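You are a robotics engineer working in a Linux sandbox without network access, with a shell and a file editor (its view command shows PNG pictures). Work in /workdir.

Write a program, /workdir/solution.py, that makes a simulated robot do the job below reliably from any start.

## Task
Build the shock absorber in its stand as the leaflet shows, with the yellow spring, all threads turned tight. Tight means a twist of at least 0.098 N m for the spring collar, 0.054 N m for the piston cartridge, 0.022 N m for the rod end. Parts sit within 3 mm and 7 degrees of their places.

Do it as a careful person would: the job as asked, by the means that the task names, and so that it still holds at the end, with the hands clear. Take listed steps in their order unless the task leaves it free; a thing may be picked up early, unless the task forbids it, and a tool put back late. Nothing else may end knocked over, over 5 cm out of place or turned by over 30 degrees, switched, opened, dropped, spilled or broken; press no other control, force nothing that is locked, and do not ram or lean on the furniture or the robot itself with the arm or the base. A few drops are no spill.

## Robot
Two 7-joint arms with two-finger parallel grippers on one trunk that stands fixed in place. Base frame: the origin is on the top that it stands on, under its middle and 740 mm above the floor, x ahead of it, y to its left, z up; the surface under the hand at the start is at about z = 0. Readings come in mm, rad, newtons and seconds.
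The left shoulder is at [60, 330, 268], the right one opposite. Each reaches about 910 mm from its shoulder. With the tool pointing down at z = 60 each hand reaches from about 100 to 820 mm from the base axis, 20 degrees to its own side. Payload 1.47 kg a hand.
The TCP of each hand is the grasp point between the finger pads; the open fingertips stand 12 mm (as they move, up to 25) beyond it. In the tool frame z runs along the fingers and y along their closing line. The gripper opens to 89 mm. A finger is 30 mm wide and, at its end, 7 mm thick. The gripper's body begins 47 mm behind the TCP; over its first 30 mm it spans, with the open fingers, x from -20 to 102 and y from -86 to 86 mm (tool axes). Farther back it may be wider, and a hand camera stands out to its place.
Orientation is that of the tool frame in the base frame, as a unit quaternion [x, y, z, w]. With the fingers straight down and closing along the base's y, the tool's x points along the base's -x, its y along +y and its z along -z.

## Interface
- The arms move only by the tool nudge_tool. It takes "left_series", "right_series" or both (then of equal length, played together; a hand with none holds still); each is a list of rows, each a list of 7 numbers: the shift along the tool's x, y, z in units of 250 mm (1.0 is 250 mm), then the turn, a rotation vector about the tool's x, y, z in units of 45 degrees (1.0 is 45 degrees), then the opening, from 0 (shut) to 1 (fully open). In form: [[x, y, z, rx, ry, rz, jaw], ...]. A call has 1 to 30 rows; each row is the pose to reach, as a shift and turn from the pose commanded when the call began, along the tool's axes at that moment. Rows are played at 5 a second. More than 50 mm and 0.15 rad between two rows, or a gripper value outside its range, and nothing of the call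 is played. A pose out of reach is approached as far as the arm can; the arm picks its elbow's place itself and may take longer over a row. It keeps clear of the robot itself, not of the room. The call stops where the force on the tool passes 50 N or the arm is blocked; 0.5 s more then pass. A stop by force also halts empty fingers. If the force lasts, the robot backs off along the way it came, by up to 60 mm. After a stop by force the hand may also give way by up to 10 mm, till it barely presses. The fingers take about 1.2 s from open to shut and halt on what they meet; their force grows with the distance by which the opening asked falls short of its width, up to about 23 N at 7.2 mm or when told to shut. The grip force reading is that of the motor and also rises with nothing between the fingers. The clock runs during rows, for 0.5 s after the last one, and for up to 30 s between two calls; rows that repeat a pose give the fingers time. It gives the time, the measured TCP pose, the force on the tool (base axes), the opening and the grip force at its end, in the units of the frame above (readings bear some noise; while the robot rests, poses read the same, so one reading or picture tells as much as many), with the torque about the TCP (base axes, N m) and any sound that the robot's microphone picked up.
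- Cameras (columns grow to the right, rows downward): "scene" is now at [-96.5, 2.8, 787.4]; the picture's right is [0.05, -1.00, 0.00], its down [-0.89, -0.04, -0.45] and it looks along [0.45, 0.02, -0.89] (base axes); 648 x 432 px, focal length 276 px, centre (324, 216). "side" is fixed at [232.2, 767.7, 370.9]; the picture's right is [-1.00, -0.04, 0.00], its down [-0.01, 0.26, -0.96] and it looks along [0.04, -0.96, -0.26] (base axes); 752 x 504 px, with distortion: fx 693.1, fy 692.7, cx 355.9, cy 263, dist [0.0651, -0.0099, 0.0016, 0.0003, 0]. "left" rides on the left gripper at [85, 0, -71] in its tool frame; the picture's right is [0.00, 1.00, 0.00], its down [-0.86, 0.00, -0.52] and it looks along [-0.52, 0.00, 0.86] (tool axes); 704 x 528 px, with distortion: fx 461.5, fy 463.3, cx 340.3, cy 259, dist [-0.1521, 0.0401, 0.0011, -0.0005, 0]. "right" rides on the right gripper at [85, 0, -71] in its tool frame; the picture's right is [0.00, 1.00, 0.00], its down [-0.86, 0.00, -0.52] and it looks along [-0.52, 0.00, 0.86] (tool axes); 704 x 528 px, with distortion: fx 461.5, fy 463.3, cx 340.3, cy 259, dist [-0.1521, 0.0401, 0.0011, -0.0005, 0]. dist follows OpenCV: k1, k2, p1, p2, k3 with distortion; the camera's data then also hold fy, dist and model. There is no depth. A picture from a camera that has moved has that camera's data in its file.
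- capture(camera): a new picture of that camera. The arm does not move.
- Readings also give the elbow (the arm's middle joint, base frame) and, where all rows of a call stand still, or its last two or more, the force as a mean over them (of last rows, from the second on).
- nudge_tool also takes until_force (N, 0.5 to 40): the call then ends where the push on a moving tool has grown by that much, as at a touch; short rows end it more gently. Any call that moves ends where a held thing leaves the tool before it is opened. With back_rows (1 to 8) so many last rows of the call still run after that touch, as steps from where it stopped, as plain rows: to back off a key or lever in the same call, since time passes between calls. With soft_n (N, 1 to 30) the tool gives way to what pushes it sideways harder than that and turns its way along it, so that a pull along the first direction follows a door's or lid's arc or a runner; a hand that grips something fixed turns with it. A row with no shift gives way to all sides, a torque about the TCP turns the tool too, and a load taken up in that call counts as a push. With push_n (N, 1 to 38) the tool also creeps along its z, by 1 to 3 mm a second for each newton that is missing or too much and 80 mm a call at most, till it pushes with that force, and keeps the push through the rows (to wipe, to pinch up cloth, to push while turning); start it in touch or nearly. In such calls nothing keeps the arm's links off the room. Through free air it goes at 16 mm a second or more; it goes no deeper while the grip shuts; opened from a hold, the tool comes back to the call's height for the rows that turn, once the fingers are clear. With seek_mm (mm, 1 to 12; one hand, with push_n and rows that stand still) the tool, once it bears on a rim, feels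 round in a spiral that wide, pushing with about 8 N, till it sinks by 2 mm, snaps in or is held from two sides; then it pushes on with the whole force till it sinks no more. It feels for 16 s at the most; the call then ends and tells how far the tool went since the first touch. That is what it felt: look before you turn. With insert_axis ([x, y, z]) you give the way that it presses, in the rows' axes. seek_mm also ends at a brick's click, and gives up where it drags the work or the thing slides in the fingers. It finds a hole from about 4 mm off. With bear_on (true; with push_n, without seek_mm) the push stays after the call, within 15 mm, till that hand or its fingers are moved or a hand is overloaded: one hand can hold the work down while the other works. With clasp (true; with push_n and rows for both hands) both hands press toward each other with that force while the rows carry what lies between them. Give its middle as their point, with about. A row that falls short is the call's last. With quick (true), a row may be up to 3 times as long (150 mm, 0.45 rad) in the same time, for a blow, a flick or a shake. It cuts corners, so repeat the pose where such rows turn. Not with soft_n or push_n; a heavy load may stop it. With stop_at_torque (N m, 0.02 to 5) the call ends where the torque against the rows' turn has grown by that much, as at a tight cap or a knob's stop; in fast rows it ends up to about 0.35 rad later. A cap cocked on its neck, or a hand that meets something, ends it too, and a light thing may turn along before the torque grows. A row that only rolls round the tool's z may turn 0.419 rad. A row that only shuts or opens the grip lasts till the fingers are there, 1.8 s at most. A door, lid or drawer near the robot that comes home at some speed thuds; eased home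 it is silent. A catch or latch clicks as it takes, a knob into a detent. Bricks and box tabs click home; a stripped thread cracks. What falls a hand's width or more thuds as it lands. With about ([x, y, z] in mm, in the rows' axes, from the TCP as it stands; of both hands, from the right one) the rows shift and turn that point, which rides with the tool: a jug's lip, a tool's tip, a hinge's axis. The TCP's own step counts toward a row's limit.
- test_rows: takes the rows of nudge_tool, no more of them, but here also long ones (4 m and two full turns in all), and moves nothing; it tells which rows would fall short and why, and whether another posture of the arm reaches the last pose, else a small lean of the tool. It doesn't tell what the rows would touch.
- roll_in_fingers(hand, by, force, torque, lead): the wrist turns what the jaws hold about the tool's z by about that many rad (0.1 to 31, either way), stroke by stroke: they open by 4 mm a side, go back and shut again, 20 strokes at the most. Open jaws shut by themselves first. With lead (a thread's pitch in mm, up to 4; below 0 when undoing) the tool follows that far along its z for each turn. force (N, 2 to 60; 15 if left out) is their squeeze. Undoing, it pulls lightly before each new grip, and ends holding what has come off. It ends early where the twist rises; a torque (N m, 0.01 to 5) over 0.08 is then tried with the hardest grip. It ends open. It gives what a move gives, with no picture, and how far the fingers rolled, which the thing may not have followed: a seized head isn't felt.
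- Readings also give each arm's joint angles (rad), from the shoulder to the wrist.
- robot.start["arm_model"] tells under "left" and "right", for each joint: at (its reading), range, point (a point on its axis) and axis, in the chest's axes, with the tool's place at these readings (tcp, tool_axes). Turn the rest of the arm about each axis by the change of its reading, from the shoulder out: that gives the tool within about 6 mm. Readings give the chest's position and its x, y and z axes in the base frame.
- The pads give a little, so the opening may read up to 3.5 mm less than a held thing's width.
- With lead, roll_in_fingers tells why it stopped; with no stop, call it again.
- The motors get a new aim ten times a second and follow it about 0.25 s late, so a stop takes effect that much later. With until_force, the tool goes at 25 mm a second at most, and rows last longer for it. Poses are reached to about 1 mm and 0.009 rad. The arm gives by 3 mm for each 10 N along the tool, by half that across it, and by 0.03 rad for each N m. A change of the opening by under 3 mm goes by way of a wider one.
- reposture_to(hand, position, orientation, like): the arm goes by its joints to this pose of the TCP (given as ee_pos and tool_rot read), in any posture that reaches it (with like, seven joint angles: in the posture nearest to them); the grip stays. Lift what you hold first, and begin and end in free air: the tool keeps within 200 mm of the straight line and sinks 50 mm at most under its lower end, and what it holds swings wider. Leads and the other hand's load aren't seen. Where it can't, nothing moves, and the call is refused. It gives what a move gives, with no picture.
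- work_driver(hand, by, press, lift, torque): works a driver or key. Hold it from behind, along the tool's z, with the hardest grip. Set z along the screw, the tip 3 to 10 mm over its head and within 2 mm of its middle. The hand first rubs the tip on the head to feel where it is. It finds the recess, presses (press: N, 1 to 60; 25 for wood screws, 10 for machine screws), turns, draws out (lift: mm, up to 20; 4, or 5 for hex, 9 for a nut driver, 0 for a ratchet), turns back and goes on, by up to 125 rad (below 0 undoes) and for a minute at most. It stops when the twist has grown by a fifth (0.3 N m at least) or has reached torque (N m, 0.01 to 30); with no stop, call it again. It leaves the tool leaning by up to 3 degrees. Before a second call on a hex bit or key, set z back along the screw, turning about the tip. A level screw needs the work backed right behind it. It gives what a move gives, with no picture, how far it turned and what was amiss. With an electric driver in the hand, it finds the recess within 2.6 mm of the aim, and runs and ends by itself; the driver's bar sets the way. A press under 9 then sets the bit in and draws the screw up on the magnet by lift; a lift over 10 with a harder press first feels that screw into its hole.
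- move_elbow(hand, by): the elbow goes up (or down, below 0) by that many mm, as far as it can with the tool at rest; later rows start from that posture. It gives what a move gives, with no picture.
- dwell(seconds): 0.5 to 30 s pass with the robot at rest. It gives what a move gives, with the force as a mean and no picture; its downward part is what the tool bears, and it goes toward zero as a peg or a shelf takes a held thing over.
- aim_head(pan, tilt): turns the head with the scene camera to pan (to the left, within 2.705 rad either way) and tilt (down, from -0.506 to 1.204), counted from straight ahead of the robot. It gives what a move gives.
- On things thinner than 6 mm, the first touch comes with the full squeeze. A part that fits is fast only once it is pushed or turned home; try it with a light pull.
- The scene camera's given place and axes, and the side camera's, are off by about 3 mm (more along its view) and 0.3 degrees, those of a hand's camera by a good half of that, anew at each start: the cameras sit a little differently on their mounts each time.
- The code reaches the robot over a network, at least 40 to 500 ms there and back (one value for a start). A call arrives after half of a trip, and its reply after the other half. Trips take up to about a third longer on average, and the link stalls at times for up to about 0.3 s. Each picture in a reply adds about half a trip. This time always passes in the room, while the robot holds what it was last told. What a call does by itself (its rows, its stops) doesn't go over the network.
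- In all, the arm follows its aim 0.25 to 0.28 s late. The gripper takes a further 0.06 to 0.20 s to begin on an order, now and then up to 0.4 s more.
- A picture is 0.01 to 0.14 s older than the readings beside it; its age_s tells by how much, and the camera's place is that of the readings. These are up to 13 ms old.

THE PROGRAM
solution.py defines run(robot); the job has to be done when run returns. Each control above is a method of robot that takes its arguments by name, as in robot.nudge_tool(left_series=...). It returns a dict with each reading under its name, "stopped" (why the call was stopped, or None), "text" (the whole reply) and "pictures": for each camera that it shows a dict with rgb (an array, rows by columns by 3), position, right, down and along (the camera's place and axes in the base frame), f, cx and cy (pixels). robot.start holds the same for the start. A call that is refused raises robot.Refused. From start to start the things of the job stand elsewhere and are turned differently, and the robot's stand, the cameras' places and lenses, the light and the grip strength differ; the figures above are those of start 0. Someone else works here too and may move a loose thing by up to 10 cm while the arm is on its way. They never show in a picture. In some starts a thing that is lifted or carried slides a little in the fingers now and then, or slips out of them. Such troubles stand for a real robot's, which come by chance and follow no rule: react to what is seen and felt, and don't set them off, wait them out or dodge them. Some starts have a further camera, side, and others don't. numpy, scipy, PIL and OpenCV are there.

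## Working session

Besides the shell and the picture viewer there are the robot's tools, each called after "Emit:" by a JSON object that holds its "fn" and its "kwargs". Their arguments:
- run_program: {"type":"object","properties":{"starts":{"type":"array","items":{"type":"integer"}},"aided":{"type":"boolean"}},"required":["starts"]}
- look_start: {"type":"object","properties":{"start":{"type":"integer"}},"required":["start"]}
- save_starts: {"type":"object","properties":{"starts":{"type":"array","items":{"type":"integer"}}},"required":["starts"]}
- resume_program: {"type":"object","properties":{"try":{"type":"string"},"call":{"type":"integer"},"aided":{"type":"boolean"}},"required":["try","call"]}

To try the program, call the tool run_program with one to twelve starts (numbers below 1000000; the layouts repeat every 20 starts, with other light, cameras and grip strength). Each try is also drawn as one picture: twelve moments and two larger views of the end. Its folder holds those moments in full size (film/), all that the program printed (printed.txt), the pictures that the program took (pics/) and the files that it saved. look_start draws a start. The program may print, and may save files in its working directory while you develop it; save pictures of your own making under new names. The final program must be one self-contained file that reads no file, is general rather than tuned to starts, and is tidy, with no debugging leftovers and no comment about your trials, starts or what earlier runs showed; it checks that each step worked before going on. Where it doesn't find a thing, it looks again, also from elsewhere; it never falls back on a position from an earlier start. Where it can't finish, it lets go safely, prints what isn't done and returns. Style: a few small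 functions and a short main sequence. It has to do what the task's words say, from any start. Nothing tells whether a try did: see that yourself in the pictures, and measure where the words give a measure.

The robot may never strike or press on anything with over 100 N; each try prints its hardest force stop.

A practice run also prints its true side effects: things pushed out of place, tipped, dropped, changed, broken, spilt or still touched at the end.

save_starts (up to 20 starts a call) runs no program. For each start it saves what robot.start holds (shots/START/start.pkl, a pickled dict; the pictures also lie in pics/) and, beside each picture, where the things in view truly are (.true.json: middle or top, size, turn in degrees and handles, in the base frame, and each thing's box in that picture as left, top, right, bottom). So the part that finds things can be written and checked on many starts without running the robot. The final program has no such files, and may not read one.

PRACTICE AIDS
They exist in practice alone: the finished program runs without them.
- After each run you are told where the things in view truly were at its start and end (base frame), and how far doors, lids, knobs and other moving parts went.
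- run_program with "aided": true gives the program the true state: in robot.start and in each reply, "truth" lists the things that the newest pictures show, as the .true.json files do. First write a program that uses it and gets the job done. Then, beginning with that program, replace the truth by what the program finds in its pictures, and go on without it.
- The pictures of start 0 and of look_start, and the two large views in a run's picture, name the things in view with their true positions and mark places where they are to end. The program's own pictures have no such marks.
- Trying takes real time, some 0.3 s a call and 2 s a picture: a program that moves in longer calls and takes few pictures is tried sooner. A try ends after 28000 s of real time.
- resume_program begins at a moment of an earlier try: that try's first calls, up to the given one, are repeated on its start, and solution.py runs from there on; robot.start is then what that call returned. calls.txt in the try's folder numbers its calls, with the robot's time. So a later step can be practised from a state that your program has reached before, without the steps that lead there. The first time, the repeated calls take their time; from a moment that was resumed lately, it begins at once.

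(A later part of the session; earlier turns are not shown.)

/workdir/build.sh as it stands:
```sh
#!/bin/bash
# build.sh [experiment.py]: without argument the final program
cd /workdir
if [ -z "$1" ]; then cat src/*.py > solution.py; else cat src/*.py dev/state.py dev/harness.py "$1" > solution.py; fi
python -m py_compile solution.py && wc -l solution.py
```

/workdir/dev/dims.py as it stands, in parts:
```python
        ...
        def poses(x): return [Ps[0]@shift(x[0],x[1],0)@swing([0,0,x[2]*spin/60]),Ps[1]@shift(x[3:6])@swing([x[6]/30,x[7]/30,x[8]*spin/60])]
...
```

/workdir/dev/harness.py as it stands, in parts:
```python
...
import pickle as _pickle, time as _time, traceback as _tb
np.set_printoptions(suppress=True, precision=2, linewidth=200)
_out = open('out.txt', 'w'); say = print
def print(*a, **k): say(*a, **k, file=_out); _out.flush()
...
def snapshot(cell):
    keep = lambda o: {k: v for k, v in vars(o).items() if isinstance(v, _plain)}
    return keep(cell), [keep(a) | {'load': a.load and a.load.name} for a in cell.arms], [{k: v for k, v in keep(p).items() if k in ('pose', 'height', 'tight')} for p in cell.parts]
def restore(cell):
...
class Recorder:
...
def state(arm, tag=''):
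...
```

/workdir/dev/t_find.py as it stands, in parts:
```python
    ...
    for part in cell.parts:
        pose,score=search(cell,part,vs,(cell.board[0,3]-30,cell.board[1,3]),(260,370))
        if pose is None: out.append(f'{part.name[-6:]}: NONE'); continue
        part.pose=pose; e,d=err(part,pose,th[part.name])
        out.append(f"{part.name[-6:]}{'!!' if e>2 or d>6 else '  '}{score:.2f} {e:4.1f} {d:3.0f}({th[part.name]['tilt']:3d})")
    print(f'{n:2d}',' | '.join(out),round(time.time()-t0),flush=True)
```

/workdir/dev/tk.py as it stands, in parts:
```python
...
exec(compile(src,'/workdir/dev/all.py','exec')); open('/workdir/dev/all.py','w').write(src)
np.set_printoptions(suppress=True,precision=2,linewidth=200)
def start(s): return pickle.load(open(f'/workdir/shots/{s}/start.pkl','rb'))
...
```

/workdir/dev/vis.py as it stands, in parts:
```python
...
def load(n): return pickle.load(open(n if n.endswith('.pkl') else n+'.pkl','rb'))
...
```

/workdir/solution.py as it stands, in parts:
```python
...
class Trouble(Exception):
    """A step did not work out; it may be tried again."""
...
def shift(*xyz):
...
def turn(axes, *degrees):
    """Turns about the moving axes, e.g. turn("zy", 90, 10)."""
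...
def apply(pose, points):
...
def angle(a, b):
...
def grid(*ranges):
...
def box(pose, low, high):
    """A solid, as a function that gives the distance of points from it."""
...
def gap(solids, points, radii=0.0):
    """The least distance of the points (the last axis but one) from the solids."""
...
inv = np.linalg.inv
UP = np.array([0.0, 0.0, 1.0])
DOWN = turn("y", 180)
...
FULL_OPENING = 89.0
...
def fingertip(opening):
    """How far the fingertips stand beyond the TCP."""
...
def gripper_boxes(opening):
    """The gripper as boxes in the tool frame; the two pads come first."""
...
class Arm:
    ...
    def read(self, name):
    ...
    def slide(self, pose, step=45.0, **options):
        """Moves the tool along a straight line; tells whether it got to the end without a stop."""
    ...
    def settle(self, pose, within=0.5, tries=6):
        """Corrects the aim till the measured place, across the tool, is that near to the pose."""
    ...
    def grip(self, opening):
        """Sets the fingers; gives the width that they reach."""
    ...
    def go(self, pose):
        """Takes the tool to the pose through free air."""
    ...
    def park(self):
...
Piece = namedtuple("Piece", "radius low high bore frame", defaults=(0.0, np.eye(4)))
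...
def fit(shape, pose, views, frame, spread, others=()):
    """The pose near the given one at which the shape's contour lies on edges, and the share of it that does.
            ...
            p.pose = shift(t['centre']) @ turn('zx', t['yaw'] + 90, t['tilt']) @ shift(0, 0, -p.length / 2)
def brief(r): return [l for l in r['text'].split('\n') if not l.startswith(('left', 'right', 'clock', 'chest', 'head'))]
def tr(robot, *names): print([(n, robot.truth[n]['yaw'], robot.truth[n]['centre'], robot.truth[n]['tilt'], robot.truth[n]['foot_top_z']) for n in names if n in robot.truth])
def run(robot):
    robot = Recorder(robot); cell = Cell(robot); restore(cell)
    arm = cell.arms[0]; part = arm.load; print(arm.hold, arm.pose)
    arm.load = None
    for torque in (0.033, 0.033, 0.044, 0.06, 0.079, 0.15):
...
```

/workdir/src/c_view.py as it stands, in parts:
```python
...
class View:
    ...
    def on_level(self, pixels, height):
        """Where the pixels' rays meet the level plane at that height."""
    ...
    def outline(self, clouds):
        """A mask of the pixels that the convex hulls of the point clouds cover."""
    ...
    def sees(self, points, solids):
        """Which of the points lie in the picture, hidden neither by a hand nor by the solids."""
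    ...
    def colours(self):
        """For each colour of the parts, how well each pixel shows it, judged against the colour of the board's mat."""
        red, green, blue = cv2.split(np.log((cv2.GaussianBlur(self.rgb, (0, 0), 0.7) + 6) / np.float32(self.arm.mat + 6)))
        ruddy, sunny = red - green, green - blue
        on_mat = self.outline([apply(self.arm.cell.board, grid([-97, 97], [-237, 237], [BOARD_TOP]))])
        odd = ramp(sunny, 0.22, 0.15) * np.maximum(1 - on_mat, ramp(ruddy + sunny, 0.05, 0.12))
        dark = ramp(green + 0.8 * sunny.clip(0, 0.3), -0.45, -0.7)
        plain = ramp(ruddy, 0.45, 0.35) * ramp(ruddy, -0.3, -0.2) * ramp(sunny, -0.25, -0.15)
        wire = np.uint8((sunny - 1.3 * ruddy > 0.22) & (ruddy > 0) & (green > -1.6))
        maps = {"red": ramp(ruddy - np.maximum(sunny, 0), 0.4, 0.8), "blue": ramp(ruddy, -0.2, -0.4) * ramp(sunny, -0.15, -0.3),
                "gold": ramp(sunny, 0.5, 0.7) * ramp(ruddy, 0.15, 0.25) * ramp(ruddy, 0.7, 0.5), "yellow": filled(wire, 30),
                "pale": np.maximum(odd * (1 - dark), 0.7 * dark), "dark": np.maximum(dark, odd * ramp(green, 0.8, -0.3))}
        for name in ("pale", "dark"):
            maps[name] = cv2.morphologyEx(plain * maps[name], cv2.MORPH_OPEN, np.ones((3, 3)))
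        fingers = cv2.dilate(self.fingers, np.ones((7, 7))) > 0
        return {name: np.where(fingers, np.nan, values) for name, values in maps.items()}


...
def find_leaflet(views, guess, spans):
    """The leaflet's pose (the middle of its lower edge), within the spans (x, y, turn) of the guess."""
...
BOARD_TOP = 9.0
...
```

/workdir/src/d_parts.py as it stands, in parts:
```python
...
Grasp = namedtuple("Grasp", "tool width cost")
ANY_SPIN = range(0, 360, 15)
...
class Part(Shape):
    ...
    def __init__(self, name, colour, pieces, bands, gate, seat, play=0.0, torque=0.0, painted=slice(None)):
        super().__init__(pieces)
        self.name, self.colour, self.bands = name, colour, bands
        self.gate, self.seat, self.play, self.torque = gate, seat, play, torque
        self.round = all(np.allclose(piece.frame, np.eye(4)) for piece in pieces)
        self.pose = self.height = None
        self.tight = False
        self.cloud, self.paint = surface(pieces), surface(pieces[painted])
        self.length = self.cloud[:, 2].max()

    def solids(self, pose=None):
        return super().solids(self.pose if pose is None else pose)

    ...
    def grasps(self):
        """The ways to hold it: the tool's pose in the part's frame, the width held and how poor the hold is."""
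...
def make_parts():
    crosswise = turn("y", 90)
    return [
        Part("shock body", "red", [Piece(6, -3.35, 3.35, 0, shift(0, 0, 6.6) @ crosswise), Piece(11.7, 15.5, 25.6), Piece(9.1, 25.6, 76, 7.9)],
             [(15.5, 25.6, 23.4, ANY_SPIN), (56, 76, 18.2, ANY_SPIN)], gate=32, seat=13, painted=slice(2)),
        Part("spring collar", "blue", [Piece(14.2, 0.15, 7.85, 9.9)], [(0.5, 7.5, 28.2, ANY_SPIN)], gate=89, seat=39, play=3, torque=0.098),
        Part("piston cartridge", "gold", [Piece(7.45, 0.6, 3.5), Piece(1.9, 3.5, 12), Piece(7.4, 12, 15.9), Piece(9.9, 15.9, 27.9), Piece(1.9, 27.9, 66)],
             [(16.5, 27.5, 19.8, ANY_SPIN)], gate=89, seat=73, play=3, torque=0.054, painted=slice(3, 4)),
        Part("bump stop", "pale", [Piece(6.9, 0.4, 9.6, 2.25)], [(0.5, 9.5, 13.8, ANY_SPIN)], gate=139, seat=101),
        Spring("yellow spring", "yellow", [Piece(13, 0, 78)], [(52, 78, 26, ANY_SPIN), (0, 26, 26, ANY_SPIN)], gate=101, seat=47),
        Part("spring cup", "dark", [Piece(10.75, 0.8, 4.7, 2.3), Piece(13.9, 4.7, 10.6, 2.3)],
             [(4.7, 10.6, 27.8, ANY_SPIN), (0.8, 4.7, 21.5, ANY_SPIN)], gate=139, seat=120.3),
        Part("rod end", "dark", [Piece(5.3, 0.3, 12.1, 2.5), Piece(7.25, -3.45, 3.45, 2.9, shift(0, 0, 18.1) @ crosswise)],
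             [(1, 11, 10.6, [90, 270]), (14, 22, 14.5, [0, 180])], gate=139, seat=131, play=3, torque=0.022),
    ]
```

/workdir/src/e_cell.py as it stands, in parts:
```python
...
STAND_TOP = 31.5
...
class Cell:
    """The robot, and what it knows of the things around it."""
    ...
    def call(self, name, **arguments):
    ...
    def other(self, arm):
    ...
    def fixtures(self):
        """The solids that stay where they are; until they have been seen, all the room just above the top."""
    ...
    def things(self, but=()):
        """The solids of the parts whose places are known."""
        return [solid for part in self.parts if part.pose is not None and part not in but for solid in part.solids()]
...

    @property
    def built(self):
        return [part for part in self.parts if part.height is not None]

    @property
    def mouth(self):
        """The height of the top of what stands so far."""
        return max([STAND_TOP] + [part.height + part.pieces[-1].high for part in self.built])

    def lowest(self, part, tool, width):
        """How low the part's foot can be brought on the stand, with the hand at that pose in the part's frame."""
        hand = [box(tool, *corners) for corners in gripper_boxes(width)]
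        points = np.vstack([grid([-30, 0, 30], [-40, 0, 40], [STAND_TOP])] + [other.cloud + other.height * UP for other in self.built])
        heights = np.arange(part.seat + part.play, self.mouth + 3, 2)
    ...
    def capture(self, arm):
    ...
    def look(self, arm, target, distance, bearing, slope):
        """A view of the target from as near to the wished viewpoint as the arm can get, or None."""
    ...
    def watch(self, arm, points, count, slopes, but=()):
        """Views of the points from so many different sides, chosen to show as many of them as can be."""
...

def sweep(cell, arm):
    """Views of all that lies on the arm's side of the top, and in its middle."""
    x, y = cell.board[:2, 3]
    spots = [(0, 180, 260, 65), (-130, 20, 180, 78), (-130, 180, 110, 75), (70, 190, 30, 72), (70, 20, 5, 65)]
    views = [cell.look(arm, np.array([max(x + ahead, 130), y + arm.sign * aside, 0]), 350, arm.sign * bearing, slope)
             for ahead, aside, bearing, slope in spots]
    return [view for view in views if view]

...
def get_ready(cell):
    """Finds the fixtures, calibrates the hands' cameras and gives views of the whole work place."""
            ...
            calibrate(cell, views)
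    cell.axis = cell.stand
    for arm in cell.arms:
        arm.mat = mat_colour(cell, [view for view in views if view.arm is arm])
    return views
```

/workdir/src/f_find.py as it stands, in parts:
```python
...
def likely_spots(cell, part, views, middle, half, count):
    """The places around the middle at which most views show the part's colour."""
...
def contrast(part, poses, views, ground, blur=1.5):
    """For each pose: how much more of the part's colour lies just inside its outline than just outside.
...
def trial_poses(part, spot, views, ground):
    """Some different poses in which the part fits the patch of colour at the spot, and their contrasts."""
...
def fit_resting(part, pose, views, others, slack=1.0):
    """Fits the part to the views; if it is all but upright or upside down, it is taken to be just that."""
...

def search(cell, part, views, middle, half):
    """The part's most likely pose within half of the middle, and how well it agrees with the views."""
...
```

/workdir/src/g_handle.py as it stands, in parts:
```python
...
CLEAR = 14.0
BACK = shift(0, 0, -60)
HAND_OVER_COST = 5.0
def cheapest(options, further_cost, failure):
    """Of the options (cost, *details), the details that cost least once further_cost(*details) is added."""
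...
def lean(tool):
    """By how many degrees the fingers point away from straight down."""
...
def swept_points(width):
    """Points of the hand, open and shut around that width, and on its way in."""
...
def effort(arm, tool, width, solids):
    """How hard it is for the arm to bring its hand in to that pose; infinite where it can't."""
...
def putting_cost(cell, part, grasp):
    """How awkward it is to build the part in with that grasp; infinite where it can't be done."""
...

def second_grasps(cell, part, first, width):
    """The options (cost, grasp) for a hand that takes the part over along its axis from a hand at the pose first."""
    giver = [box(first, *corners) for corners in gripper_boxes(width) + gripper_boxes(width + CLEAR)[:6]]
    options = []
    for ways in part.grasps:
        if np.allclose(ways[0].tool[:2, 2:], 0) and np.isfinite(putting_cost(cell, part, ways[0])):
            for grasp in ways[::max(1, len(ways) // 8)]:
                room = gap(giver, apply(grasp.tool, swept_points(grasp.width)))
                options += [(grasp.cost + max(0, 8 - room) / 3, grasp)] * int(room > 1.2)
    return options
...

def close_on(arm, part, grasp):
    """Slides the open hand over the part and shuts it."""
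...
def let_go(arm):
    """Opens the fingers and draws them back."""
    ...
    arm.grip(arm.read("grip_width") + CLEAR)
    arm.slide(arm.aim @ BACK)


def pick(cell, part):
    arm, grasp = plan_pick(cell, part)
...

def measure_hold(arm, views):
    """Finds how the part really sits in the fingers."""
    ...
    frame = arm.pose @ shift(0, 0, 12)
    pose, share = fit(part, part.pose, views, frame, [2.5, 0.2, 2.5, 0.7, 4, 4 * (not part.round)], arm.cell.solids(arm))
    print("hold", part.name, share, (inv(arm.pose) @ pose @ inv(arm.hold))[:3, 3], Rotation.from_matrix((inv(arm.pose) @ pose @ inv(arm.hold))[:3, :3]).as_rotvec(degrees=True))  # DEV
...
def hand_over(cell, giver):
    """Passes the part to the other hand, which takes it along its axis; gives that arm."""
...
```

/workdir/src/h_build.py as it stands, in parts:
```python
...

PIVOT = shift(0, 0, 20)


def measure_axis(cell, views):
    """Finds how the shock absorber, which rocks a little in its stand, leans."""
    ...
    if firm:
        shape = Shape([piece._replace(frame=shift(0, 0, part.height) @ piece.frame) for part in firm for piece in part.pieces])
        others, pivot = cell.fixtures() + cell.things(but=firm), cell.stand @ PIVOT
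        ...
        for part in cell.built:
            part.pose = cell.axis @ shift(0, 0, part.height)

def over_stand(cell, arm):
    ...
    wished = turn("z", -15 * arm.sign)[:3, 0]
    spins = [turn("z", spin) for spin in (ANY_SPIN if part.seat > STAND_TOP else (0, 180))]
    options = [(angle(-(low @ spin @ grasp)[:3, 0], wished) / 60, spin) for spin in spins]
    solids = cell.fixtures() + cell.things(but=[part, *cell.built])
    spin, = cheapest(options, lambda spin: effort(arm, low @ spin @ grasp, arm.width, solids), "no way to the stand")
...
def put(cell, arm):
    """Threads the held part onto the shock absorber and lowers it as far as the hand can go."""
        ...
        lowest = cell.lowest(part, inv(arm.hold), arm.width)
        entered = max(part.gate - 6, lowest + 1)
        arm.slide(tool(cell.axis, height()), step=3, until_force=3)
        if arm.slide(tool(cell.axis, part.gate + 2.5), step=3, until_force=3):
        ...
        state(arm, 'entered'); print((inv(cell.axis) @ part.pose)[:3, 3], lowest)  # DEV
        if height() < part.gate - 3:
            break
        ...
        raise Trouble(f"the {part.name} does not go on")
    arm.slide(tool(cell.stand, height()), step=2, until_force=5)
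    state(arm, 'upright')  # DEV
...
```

View /workdir/dev/m.png

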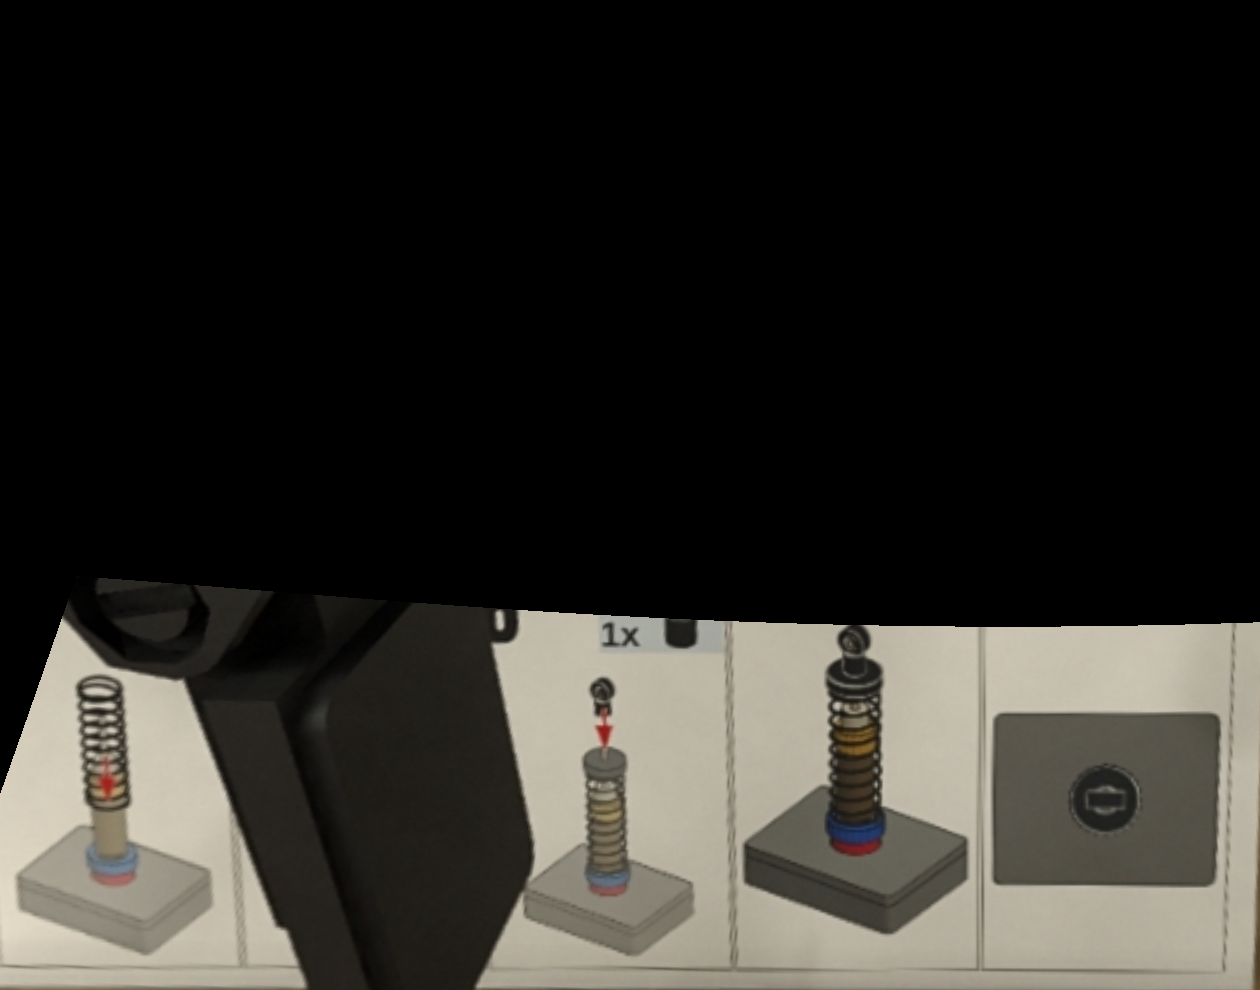

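```bash
cd /workdir
python - <<'E'
def sub(f,a,b,n=1):
    s=open(f).read(); assert a in s,(f,a); open(f,'w').write(s.replace(a,b) if n==0 else s.replace(a,b,n))
# --- view: per-pixel mat mask
sub('src/c_view.py','''        on_mat = self.outline([apply(self.arm.cell.board, grid([-97, 97], [-237, 237], [BOARD_TOP]))])
''','''        rows, columns = [range(2, size, 4) for size in red.shape]
        spots = apply(inv(self.arm.cell.board), self.on_level(grid(rows, columns)[:, ::-1], BOARD_TOP))
        on_mat = cv2.resize(np.float32((np.abs(spots[:, :2]) < (97, 237)).all(1)).reshape(len(rows), -1), red.shape[::-1])
''')
# --- parts
sub('src/d_parts.py','''        self.pose = self.height = None
        self.tight = False
''','''        self.pose = self.height = None
        self.spin, self.tight = 0.0, False
''')
sub('src/d_parts.py','''    def solids(self, pose=None):
        return super()''','''    @property
    def place(self):
        """Its pose on the shock absorber's axis."""
        return shift(0, 0, self.height) @ turn("z", self.spin)

    @property
    def done(self):
        return self.height is not None and abs(self.height - self.seat) < 1.6 and (self.tight or not self.torque)

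    def solids(self, pose=None):
        return super()''')
sub('src/d_parts.py','gate=139,','gate=140,',0)
sub('src/d_parts.py','seat=120.3','seat=121')
sub('src/d_parts.py','seat=131, play=3','seat=132, play=5')
sub('src/d_parts.py','Piece(1.9, 27.9, 66)','Piece(1.9, 27.9, 66.6)')
sub('src/d_parts.py','[(1, 11, 10.6, [90, 270]), (14, 22, 14.5, [0, 180])]','[(14, 22, 14.5, [0, 180]), (1, 11, 10.6, [90, 270])]')
# --- cell
sub('src/e_cell.py','''    cell.axis = cell.stand
    for arm in cell.arms:
        arm.mat''','''    cell.axis = cell.stand
    leaflet = find_leaflet(views, cell.leaflet, (20, 20, 3))
    cell.leaflet = cell.leaflet if leaflet is None else leaflet
    for arm in cell.arms:
        arm.mat''')
sub('src/e_cell.py','[other.cloud + other.height * UP for other in self.built]','[apply(other.place, other.cloud) for other in self.built if other is not part]')
# --- find
s=open('src/f_find.py').read()
s=s[:s.index('def search(')]+'''def judge(part, pose, views, others):
    """The pose fitted to the views, after how well it agrees with them."""
    pose, share = fit_resting(part, pose, views, others)
    return share + contrast(part, pose[None], views, others)[0], pose


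def search(cell, part, views, middle, half):
    """Where the views show the like of the part within half of the middle: scores and poses, the best first."""
    others = cell.fixtures() + cell.shoulders + cell.things(but=[part])
    finds = []
    for spot in likely_spots(cell, part, views, middle, half, 5):
        seeing = [view for view in views if view.sees(spot + grid([-5, 5], [-5, 5], [4]), others).mean() > 0.7]
        seeing = sorted(seeing, key=lambda view: np.linalg.norm(view.pose[:3, 3] - spot))[:5]
        if len(seeing) > 1:
            trials = trial_poses(part, spot, seeing, [solid for solid in others if solid(spot) < part.length + 30])
            judged = [judge(part, pose, seeing, others) for score, pose in trials if score > max(0.1, trials[0][0] - 0.25)]
            finds += sorted(judged, key=lambda find: -find[0])[:1]
    return sorted(finds, key=lambda find: -find[0])


def survey(cell, part, views, wider=0):
    """The poses anywhere on the top in which the part may lie, the most likely first."""
    finds = search(cell, part, views, cell.stand[:2, 3], np.add((260, 370), wider))
    print("survey", part.name, [(round(s, 2), p[:3, 3].round()) for s, p in finds])  # DEV
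    return [pose for score, pose in finds if score > 0.5]


def look_closely(cell, part, guess):
    """The part's pose from close views of the guess, or None if they don't show it."""
    part.pose, views = guess, []
    points = apply(guess, part.cloud)
    for arm in sorted(cell.arms, key=lambda arm: -arm.sign * guess[1, 3]):
        if len(views) < 3:
            cell.other(arm).park()
            arm.grip(FULL_OPENING)
            views += cell.watch(arm, points, 3, (35, 50, 65), but=[part])
    finds = search(cell, part, views, apply(guess, part.paint).mean(0)[:2], (25, 25)) if len(views) > 1 else []
    print("close", part.name, len(views), [(round(s, 2), p[:3, 3].round(1), round(angle(p[:3, 2], UP))) for s, p in finds], true(cell, part))  # DEV
    return finds[0][1] if finds and finds[0][0] > 0.95 else None


def locate(cell, part):
    """Finds the part where it was last seen, or else in new views of the top."""
    def guesses():
        if part.pose is not None:
            yield part.pose
        for wider in (0, 120):
            yield from survey(cell, part, [view for arm in cell.arms for view in sweep(cell, arm, wider)], wider)[:3]

    for guess in guesses():
        part.pose = look_closely(cell, part, guess)
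        if part.pose is not None:
            return
    raise Trouble(f"the {part.name} is not to be seen")
'''
open('src/f_find.py','w').write(s)
sub('src/e_cell.py','''def sweep(cell, arm):
    """Views of all that lies on the arm's side of the top, and in its middle."""
    x, y = cell.board[:2, 3]
    spots = [(0, 180, 260, 65), (-130, 20, 180, 78), (-130, 180, 110, 75), (70, 190, 30, 72), (70, 20, 5, 65)]
    views = [cell.look(arm, np.array([max(x + ahead, 130), y + arm.sign * aside, 0]), 350, arm.sign * bearing, slope)
             for ahead, aside, bearing, slope in spots]
''','''def sweep(cell, arm, wider=0):
    """Views of all that lies on the arm's side of the top, and in its middle."""
    x, y = cell.board[:2, 3]
    spots = [(0, 180, 260, 65), (-130, 20, 180, 78), (-130, 180, 110, 75), (70, 190, 30, 72), (70, 20, 5, 65)]
    if wider:
        spots += [(0, 60, 40, 50), (-60, 100, 200, 50), (-130, 180 + wider, 150, 60), (0, 180 + wider, 90, 60), (130, 180 + wider, 45, 60)]
    cell.other(arm).park()
    arm.grip(FULL_OPENING)
    views = [cell.look(arm, np.array([max(x + ahead, 130), y + arm.sign * aside, 0]), 350, arm.sign * bearing, slope)
             for ahead, aside, bearing, slope in spots]
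''')
# --- handle
s=open('src/g_handle.py').read()
a,b=s.index('def second_grasps'),s.index('def close_on')
s=s[:a]+'''def in_line(tool, slack=1e-3):
    """Whether a hand at that pose in a part's frame holds it from above, along its axis."""
    return lean(tool) < 2.5 * slack and np.hypot(*(tool @ shift(0, 0, 14))[:2, 3]) < slack


def second_grasps(cell, part, first, width):
    """The options (cost, grasp) for a hand that takes the part over along its axis from a hand at the pose first."""
    giver = [box(first, *corners) for corners in gripper_boxes(width) + gripper_boxes(width + CLEAR)[:6]]
    options = []
    for ways in part.grasps:
        if in_line(ways[0].tool) and np.isfinite(putting_cost(cell, part, ways[0])):
            for grasp in ways[::max(1, len(ways) // 8)]:
                room = gap(giver, apply(grasp.tool, swept_points(grasp.width)))
                options += [(grasp.cost + max(0, 8 - room) / 3, grasp)] * int(room > 1.2)
    return options


def plan_grasp(cell, part):
    """The arm and the grasp with which to take the part; of a part with like ends, also which is to be its foot."""
    @lru_cache(None)
    def sequel(kind):
        grasp = part.grasps[kind][0]
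        direct = putting_cost(cell, part, grasp) if loose else 0.0
        if np.isfinite(direct):
            return direct
        return min([direct] + [HAND_OVER_COST + cost for cost, _ in second_grasps(cell, part, grasp.tool, grasp.width)])

    def least_sequel(grasp):
        return min(lean(grasp.tool) / 20, HAND_OVER_COST)

    def further_cost(arm, pose, kind, grasp):
        cost = effort(arm, pose @ grasp.tool, grasp.width, solids)
        return cost if np.isinf(cost) else cost + sequel(kind) - least_sequel(grasp)

    loose, solids = part.height is None, cell.fixtures() + cell.things(but=[part])
    flipped = part.pose @ shift(0, 0, part.length + part.pieces[0].low) @ DOWN
    options = []
    for pose in [part.pose] + [flipped] * (loose and len(part.pieces) == 1):
        for kind, ways in enumerate(part.grasps):
            for grasp in ways if loose or in_line(ways[0].tool) else []:
                tool = pose @ grasp.tool
                cost = grasp.cost + lean(tool) / 20 + least_sequel(grasp)
                options += [(cost - arm.sign * tool[1, 3] / 600, arm, pose, kind, grasp) for arm in cell.arms if lean(tool) < 66]
    arm, part.pose, _, grasp = cheapest(options, further_cost, f"no way to take the {part.name}")
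    return arm, grasp


'''+s[b:]
a,b=s.index('def pick('),s.index('def measure_hold')
s=s[:a]+'''def approach(cell, part):
    """Brings an open hand to just short of the part; gives the arm and its grasp."""
    arm, grasp = plan_grasp(cell, part)
    cell.other(arm).park()
    arm.grip(grasp.width + CLEAR)
    arm.go(part.pose @ grasp.tool @ BACK)
    arm.slide(arm.aim)
    print("approach", part.name, arm.side, 'pitch', round(lean(grasp.tool)), 'lean', round(lean(arm.aim)), 'in tool', inv(grasp.tool)[:3, 3], grasp.width, round(grasp.cost, 2))  # DEV
    return arm, grasp


def pick(cell, part):
    """Picks the loose part up, after a last look that it has not been moved; gives the arm that holds it."""
    arm, grasp = approach(cell, part)
    views, others = [cell.capture(arm)], cell.fixtures() + cell.things(but=[part])
    pose, share = fit(part, part.pose, views, shift(part.pose[:3, 3]), [1.5, 1.5, 0, 0, 0, 0], others)
    print("last look", round(share, 2), round(contrast(part, pose[None], views, others)[0], 2), (pose - part.pose)[:3, 3])  # DEV
    if share + contrast(part, pose[None], views, others)[0] < 0.55 or np.linalg.norm((pose - part.pose)[:3, 3]) > 3:
        raise Trouble(f"the {part.name} is no longer where it was")
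    close_on(arm, part, grasp)
    state(arm, 'closed')  # DEV
    arm.slide(shift(0, 0, 25) @ arm.aim, step=8)
    arm.slide(shift(0, 0, 55) @ arm.aim)
    return arm


def set_down(cell, arm):
    """Puts the held part down on a free spot of the board."""
    arm.slide(shift(0, 0, 50) @ arm.aim, until_force=10)
    tool = turn("z", -15 * arm.sign) @ DOWN
    depth = max(apply(arm.hold, arm.load.cloud)[:, 2].max(), fingertip(arm.width))
    spots = apply(cell.board, grid([-60, -30, 0, 30, 60], arm.sign * np.arange(60, 220, 20), [BOARD_TOP]))
    spot = spots[gap(cell.solids(arm), spots[:, None] + 45 * UP).argmax()]
    arm.go(shift(spot + (depth + 30) * UP) @ tool)
    arm.slide(shift(spot + (depth - 10) * UP) @ tool, step=2, until_force=3)
    let_go(arm)


def clear_hands(cell):
    """Frees both hands safely, wherever they are, and takes them to their places of rest."""
    for arm in sorted(cell.arms, key=lambda arm: arm.load is not None):
        for escape in (BACK, shift(60 * inv(arm.aim)[:3, 2]), shift(60 * arm.sign * inv(arm.aim)[:3, 1])):
            with suppress(Trouble):
                if arm.load:
                    set_down(cell, arm)
                if arm.opening < FULL_OPENING:
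                    let_go(arm)
                arm.park()
                break
            arm.slide(arm.aim @ escape, until_force=5)


'''+s[b:]
open('src/g_handle.py','w').write(s)
sub('src/g_handle.py','[2.5, 0.2, 2.5, 0.7, 4, 4 * (not part.round)]','[2.5, 0.2, 2.5, 0.7 if part.round else 2, 4, 4 * (not part.round)]')
sub('src/g_handle.py','''    arm.slide(arm.aim @ BACK)


def approach''','''    arm.slide(arm.aim @ BACK, until_force=10)


def approach''')
# --- build
sub('src/h_build.py','PIVOT = shift(0, 0, 20)\n','PIVOT = shift(0, 0, 20)\nSLOT_PLAY = 4.0\n')
sub('src/h_build.py','piece._replace(frame=shift(0, 0, part.height) @ piece.frame)','piece._replace(frame=part.place @ piece.frame)')
sub('src/h_build.py','part.pose = cell.axis @ shift(0, 0, part.height)','part.pose = cell.axis @ part.place')
sub('src/h_build.py','''    spins = [turn("z", spin) for spin in (ANY_SPIN if part.seat > STAND_TOP else (0, 180))]
    options = [(angle(-(low @ spin @ grasp)[:3, 0], wished) / 60, spin) for spin in spins]
''','''    options = []
    for degrees in ANY_SPIN if cell.built else (0, 180):
        spin = turn("z", degrees - SLOT_PLAY * bool(cell.built))
        askew = not part.round and degrees % 180 > 0
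        options.append((angle(-(low @ spin @ grasp)[:3, 0], wished) / 60 + 10 * askew, spin))
''')
sub('src/h_build.py','''        entered = max(part.gate - 6, lowest + 1)
''','''        entered = max(part.gate - 6, lowest - 1)
''')
sub('src/h_build.py','if height() < part.gate - 3:','if height() < (part.gate + entered) / 2 + 0.5:')
s=open('src/h_build.py').read()
a=s.index('''    arm.slide(tool(cell.stand, height()), step=2, until_force=5)''')
s=s[:a]+'''    part.height, part.spin = height(), np.degrees(np.arctan2(spin[1, 0], spin[0, 0]))


def set_upright(cell, arm):
    """Brings the shock absorber upright by the part on it that the hand holds."""
    tool = cell.stand @ arm.load.place @ inv(arm.hold)
    arm.slide(tool, step=2, until_force=5)
    arm.settle(tool)
    cell.axis = cell.stand
    state(arm, 'upright')  # DEV


def press_home(cell, arm):
    """Lowers the held part on the shock absorber till it bears on something, or the hand can go no lower."""
    part = arm.load
    lowest = cell.lowest(part, inv(arm.hold), arm.width)
    for height, step, force in [(lowest + 3, 2.5, 4), (lowest - 3, 0.7, 3)]:
        if height < part.height:
            arm.slide(shift(0, 0, height - part.height) @ arm.aim, step=step, until_force=force)
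            part.height = part.pose[2, 3]
        state(arm, 'low'); print((inv(cell.stand) @ part.pose)[:3, 3], lowest)  # DEV


def screw(cell, arm):
    """Turns the held part down its thread, till the twist has twice risen well beyond what it needs."""
    part, arm.load = arm.load, None
    stops = []
    while len(stops) < 6 and not part.tight:
        stop = cell.call("roll_in_fingers", hand=arm.side, by=31.0, force=15, torque=2 * part.torque + 0.01, lead=1.0)["stopped"]
        state(arm, 'rolled'); print(brief(cell.reply))  # DEV
        arm.aim, arm.opening = arm.pose, float(arm.read("grip_width"))
        if stop and "twist" not in stop:
            raise Trouble(f"turning the {part.name} ended: {stop}")
        stops.append(bool(stop))
        part.tight = sum(stops[-2:]) == 2
        arm.settle(shift(*cell.stand[:2, 3], arm.pose[2, 3]) @ DOWN, 0.8)


def inspect(cell, part):
    """Looks whether the part is on the shock absorber, and how high."""
    part.height, part.pose = None, cell.axis @ shift(0, 0, cell.mouth)
    arm = min(cell.arms, key=lambda arm: np.linalg.norm((arm.pose - cell.stand)[:3, 3]))
    cell.other(arm).park()
    arm.grip(FULL_OPENING)
    views = cell.watch(arm, apply(cell.axis @ shift(0, 0, part.seat), part.cloud), 3, (20, 35), but=[part, *cell.built])
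    part.pose = None
    measure_axis(cell, views)
    others, finds = cell.fixtures() + cell.things(), []
    for height, spin in grid(np.arange(part.seat, part.gate + 4, 6), [0] if part.round or not cell.built else [0, 45, 90, 135]):
        pose = cell.axis @ shift(0, 0, height) @ turn("z", spin)
        slack = [0.7, 0.7, 2, 1, 1, 15 * (not part.round)] if cell.built else [0.6, 0.6, 2, 3, 2, 0]
        finds.append(fit(part, pose, views, pose, slack, others))
    pose, share = max(finds, key=lambda find: find[1])
    place = inv(cell.axis) @ pose
    print("inspect", part.name, len(views), [(round(s, 2), round((inv(cell.axis) @ p)[2, 3], 1)) for p, s in finds], place[:3, 3], true(cell, part))  # DEV
    if share > 0.35:
        part.pose, part.height, part.spin = pose, place[2, 3], np.degrees(np.arctan2(place[1, 0], place[0, 0]))
    part.tight &= part.done


def advance(cell, part):
    """Brings the part onto the shock absorber, or takes hold of it there, and gets it as far home as that hold allows."""
    if part.height is None:
        locate(cell, part)
        arm = pick(cell, part)
        if np.isinf(putting_cost(cell, part, Grasp(inv(arm.hold), arm.width, 0))):
            arm = hand_over(cell, arm)
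        put(cell, arm)
    else:
        arm, grasp = approach(cell, part)
        close_on(arm, part, grasp)
    set_upright(cell, arm)
    press_home(cell, arm)
    if part.torque and in_line(inv(arm.hold), 1.2) and part.height < part.seat + part.play + 1.5:
        screw(cell, arm)
    let_go(arm)


def build_in(cell, part):
    """Works on the part till it is seen to be home."""
    for _ in range(8):
        print("=====", part.name, cell.robot.n - 1, cell.reply["clock"])  # DEV
        try:
            advance(cell, part)
        except Trouble as trouble:
            print(f"Trying again: {trouble}.")
            clear_hands(cell)
        if part.height is not None or part.pose is None:
            with suppress(Trouble):
                inspect(cell, part)
        if part.done:
            return
    raise Trouble(f"the {part.name} could not be built in")


def straighten(cell):
    """Tightening turns and tips the shock absorber within its play in the stand; this sets it straight again."""
    top = cell.parts[-1]
    for back in (SLOT_PLAY, 0, 0):
        print("===== straighten", cell.robot.n - 1, cell.reply["clock"], top.spin)  # DEV
        arm, grasp = approach(cell, top)
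        close_on(arm, top, grasp)
        top.spin += back
        set_upright(cell, arm)
        let_go(arm)
        inspect(cell, top)
        if not top.done or angle(cell.axis[:3, 2], UP) < 1:
            return
'''
open('src/h_build.py','w').write(s)
open('src/i_main.py','w').write('''

# ---------------------------------------------------------------- the job

def run(robot):
    cell = Cell(robot)
    try:
        views = get_ready(cell)
        for part in cell.parts:
            part.pose = next(iter(survey(cell, part, views)), None)
        for part in cell.parts:
            build_in(cell, part)
        straighten(cell)
    except Trouble as trouble:
        print(f"Stopped: {trouble}.")
    clear_hands(cell)
    missing = [part.name for part in cell.parts if not part.done]
    print(f"Not done: {', '.join(missing)}." if missing else "The shock absorber is built.")
''')
# harness
s=open('dev/harness.py').read()
s=s.replace("if k in ('pose', 'height', 'tight')","if k in ('pose', 'height', 'tight', 'spin')")
s+='''def brief(r): return [l for l in r['text'].split('\\n') if not l.startswith(('left', 'right', 'clock', 'chest', 'head'))]
def true(cell, part):
    t = getattr(cell.robot, 'truth', {}).get(part.name)
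    return t and ('TRUE', t['centre'], 'tilt', t['tilt'], 'yaw', t['yaw'], t['foot_top_z'])
'''
s=s.replace("np.set_printoptions(suppress=True, precision=2, linewidth=200)","np.set_printoptions(suppress=True, precision=2, linewidth=200, legacy='1.25')")
open('dev/harness.py','w').write(s)
open('dev/x_full.py','w').write('''_run = run
def run(robot):
    robot = Recorder(robot)
    try: _run(robot)
    except Exception: print(_tb.format_exc()); raise
    say(open('out.txt').read().splitlines()[-1], sum('Trying again' in l for l in open('out.txt')), 'retries')
''')
open('build.sh','w').write('''#!/bin/bash
# build.sh [experiment.py]: without argument the final program
cd /workdir
if [ -z "$1" ]; then cat src/*.py | grep -v '# DEV$' > solution.py; else cat src/*.py dev/state.py dev/harness.py "$1" > solution.py; fi
python -m py_compile solution.py && wc -l solution.py
''')
sub('dev/tk.py',"np.set_printoptions(suppress=True,precision=2,linewidth=200)","np.set_printoptions(suppress=True,precision=2,linewidth=200,legacy='1.25')\ndef true(cell,part): return ''\ndef state(*a): pass")
sub('dev/t_find.py','''        pose,score=search(cell,part,vs,(cell.board[0,3]-30,cell.board[1,3]),(260,370))
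''','''        f=search(cell,part,vs,cell.stand[:2,3],(260,370)); score,pose=f[0] if f else (0,None); sec=f[1][0] if len(f)>1 else 0
''')
sub('dev/t_find.py','{score:.2f} {e:4.1f}','{score:.2f}/{sec:.1f} {e:4.1f}')
E
./build.sh dev/x_full.py; cd dev; (OMP_NUM_THREADS=1 python t_find.py 0 1 2 3 4 5 6 7 8 9 > /tmp/f1.txt 2>&1 &  OMP_NUM_THREADS=1 python t_find.py 10 11 13 14 15 16 17 18 19 > /tmp/f2.txt 2>&1; wait); cat /tmp/f1.txt /tmp/f2.txt
```

```text
1516 solution.py
 0 k body  1.46/1.4  0.1   0(180) | collar  1.55/0.0  0.4   0(  0) | tridge  1.22/1.2  0.4   0(  0) | p stop  1.44/0.8  0.2   0(  0) | spring  1.53/0.7  0.7   0(  0) | ng cup  1.46/0.6  0.4   0( 39) | od end  1.45/0.9  0.7   0(  0) 38
 1 k body  1.48/1.4  0.4   0(180) | collar  1.45/1.4  0.2   0(  0) | tridge  1.34/1.3  0.8   0(  0) | p stop  1.43/0.9  0.5   0(  0) | spring  1.47/0.5  0.5   2( 90) | ng cup  1.31/0.6  0.7   1( 52) | od end  1.46/0.6  0.7   0(  0) 34
 2 k body  1.37/1.3  0.5   0(180) | collar  1.57/1.4  0.7   0(  0) | tridge!!1.18/1.1  2.8  16(  0) | p stop  1.32/0.8  0.5   0(  0) | spring  1.51/0.5  0.8   0(  0) | ng cup  1.46/1.1  1.2   0(  0) | od end  1.37/0.9  1.0   0(  0) 30
 3 k body  1.45/1.4  0.5   0(180) | collar  1.23/0.0  0.3   1( 39) | tridge  1.39/1.4  0.6   0(  0) | p stop  1.26/1.0  1.8   0( 90) | spring  1.32/0.4  0.5   0(  0) | ng cup  1.05/0.8  1.7   0(  0) | od end  1.40/0.7  0.9   1( 98) 41
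 4 k body  1.46/1.5  0.3   0(180) | collar  1.66/0.0  0.3   0(  0) | tridge  1.45/0.8  0.5   0(  0) | p stop  1.42/1.0  0.5   0(  0) | spring  1.55/1.5  0.5   0(  0) | ng cup  1.53/0.7  1.0   0(  0) | od end  1.37/0.9  0.8   4( 98) 33
 5 k body  1.52/1.5  0.2   0(180) | collar  1.61/0.0  0.6   0(  0) | tridge  1.40/1.4  0.3   0(  0) | p stop  1.20/1.0  0.7   0(  0) | spring  1.56/1.5  0.5   0(  0) | ng cup  1.29/0.6  0.6   0(  0) | od end  1.40/0.7  0.3   0(  0) 31
 6 k body  1.46/1.4  0.4   0(180) | collar  1.61/0.0  0.8   0(  0) | tridge  1.27/0.9  0.7   0(  0) | p stop  1.56/0.9  0.9   0(  0) | spring  1.29/1.3  0.4   0(  0) | ng cup  1.28/1.2  0.3   0(  0) | od end  1.47/0.7  0.3   0(  0) 39
 7 k body  1.61/1.5  0.9   0(180) | collar  1.71/1.7  0.1   0(  0) | tridge  1.29/1.1  0.9   0(  0) | p stop  1.62/0.9  0.1   0(  0) | spring  1.53/0.4  0.7   0(  0) | ng cup  1.46/1.0  0.7   0(  0) | od end  1.58/0.8  0.1   0(  0) 34
 8 k body  1.45/1.4  0.4   0(180) | collar  1.57/0.0  0.6   2( 38) | tridge  1.26/1.2  0.8   0(  0) | p stop  1.46/0.8  0.3   0(  0) | spring  1.53/1.5  0.7   1( 90) | ng cup  1.35/0.9  0.7   0(  0) | od end  1.36/0.9  0.6   0(  0) 32
 9 k body  1.46/1.4  0.2   0(180) | collar  1.43/0.0  0.6   1( 26) | tridge  1.21/1.2  0.7   0(  0) | p stop  1.44/0.9  0.4   0(  0) | spring  1.66/1.4  0.8   0(  0) | ng cup!!1.19/1.2  4.1 152( 14) | od end  1.40/0.8  0.6   0(  0) 33
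10 k body  1.52/1.5  0.5   0(180) | collar  1.34/0.0  1.3   0(  0) | tridge  1.20/0.8  0.4   0(  0) | p stop  1.48/1.0  0.3   0(  0) | spring  1.47/1.4  0.6   0( 90) | ng cup  1.26/0.6  0.9   1( 37) | od end  1.41/0.8  0.7   1( 98) 37
11 k body  1.49/1.5  0.5   0(180) | collar  1.51/1.4  0.5   0(  0) | tridge  1.36/1.3  1.4   0(  0) | p stop  1.44/1.0  0.3   0(  0) | spring  1.34/0.6  0.7   0( 90) | ng cup  1.40/0.6  1.1   0(  0) | od end  1.43/0.9  0.3   0(  0) 34
13 k body  1.55/1.5  0.3   0(180) | collar!!1.21/0.8  0.5   6(  0) | tridge  1.26/1.2  0.6   0(  0) | p stop  1.40/0.8  0.4   0(  0) | spring  1.63/1.6  1.4   0(  0) | ng cup  1.52/1.5  1.2   0(  0) | od end  1.64/0.9  0.6   0(  0) 32
14 k body  1.53/1.5  0.0   0(180) | collar  1.69/0.0  0.3   0(  0) | tridge  1.42/1.4  0.8   0(  0) | p stop  1.55/0.9  0.4   0(  0) | spring  1.04/0.7  1.0   0(  0) | ng cup  1.40/0.9  0.6   0(  0) | od end  1.44/0.8  0.8   1( 98) 31
15 k body  1.44/1.4  0.0   0(180) | collar  1.53/0.0  0.5   0(  0) | tridge  1.35/1.3  0.6   0(  0) | p stop  1.68/0.8  0.4   0(  0) | spring  1.49/0.5  1.3   0(  0) | ng cup  1.35/0.6  1.0   0( 36) | od end  1.62/1.0  0.5   0(  0) 35
16 k body  1.47/1.5  0.3   0(180) | collar  1.26/0.8  1.6   2( 26) | tridge  1.45/1.4  0.4   0(  0) | p stop  1.37/0.9  0.3   0(  0) | spring  1.55/0.3  1.1   0(  0) | ng cup  1.16/0.6  1.1   0(  0) | od end  1.13/0.7  0.9   0(  0) 41
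17 k body  1.46/1.5  0.3   0(180) | collar  1.69/0.0  0.4   0(  0) | tridge  1.39/1.4  0.3   0(  0) | p stop  1.25/0.9  0.6   0(  0) | spring  1.20/0.3  1.5   0(  0) | ng cup  1.23/0.6  0.7   1( 33) | od end  1.58/0.9  0.8   0(  0) 34
18 k body  1.53/1.5  0.5   0(180) | collar  1.64/1.6  0.6   0(  0) | tridge  1.31/1.3  0.4   0(  0) | p stop  1.53/1.0  0.6   0(  0) | spring  1.49/0.7  0.7   0(  0) | ng cup  1.52/1.3  1.1   0(  0) | od end  1.47/1.0  0.4   0(  0) 36
19 k body  1.53/1.5  0.4   0(180) | collar  1.57/0.0  0.4   0(  0) | tridge  1.35/1.3  0.8   0(  0) | p stop!!1.15/0.8  4.5  37(  0) | spring  1.58/1.6  1.0   0(  0) | ng cup  1.58/0.6  1.0   0(  0) | od end  1.58/0.8  0.4   0(  0) 32
```

```bash
cd /workdir; python - <<'E'
def sub(f,a,b,n=1):
    s=open(f).read(); assert a in s,(f,a); open(f,'w').write(s.replace(a,b) if n==0 else s.replace(a,b,n))
sub('src/f_find.py','''    return [pose for score, pose in finds if score > 0.5]
''','''    poses = []
    for score, pose in finds:
        if score > 0.5 and all(np.linalg.norm((pose - other) @ [0, 0, part.length / 2, 1]) > 20 for other in poses):
            poses.append(pose)
    return poses
''')
E
./build.sh dev/x_full.py; python -m pyflakes solution.py 2>&1 | head
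```

```text
1520 solution.py
python3.13: No module named pyflakes
```

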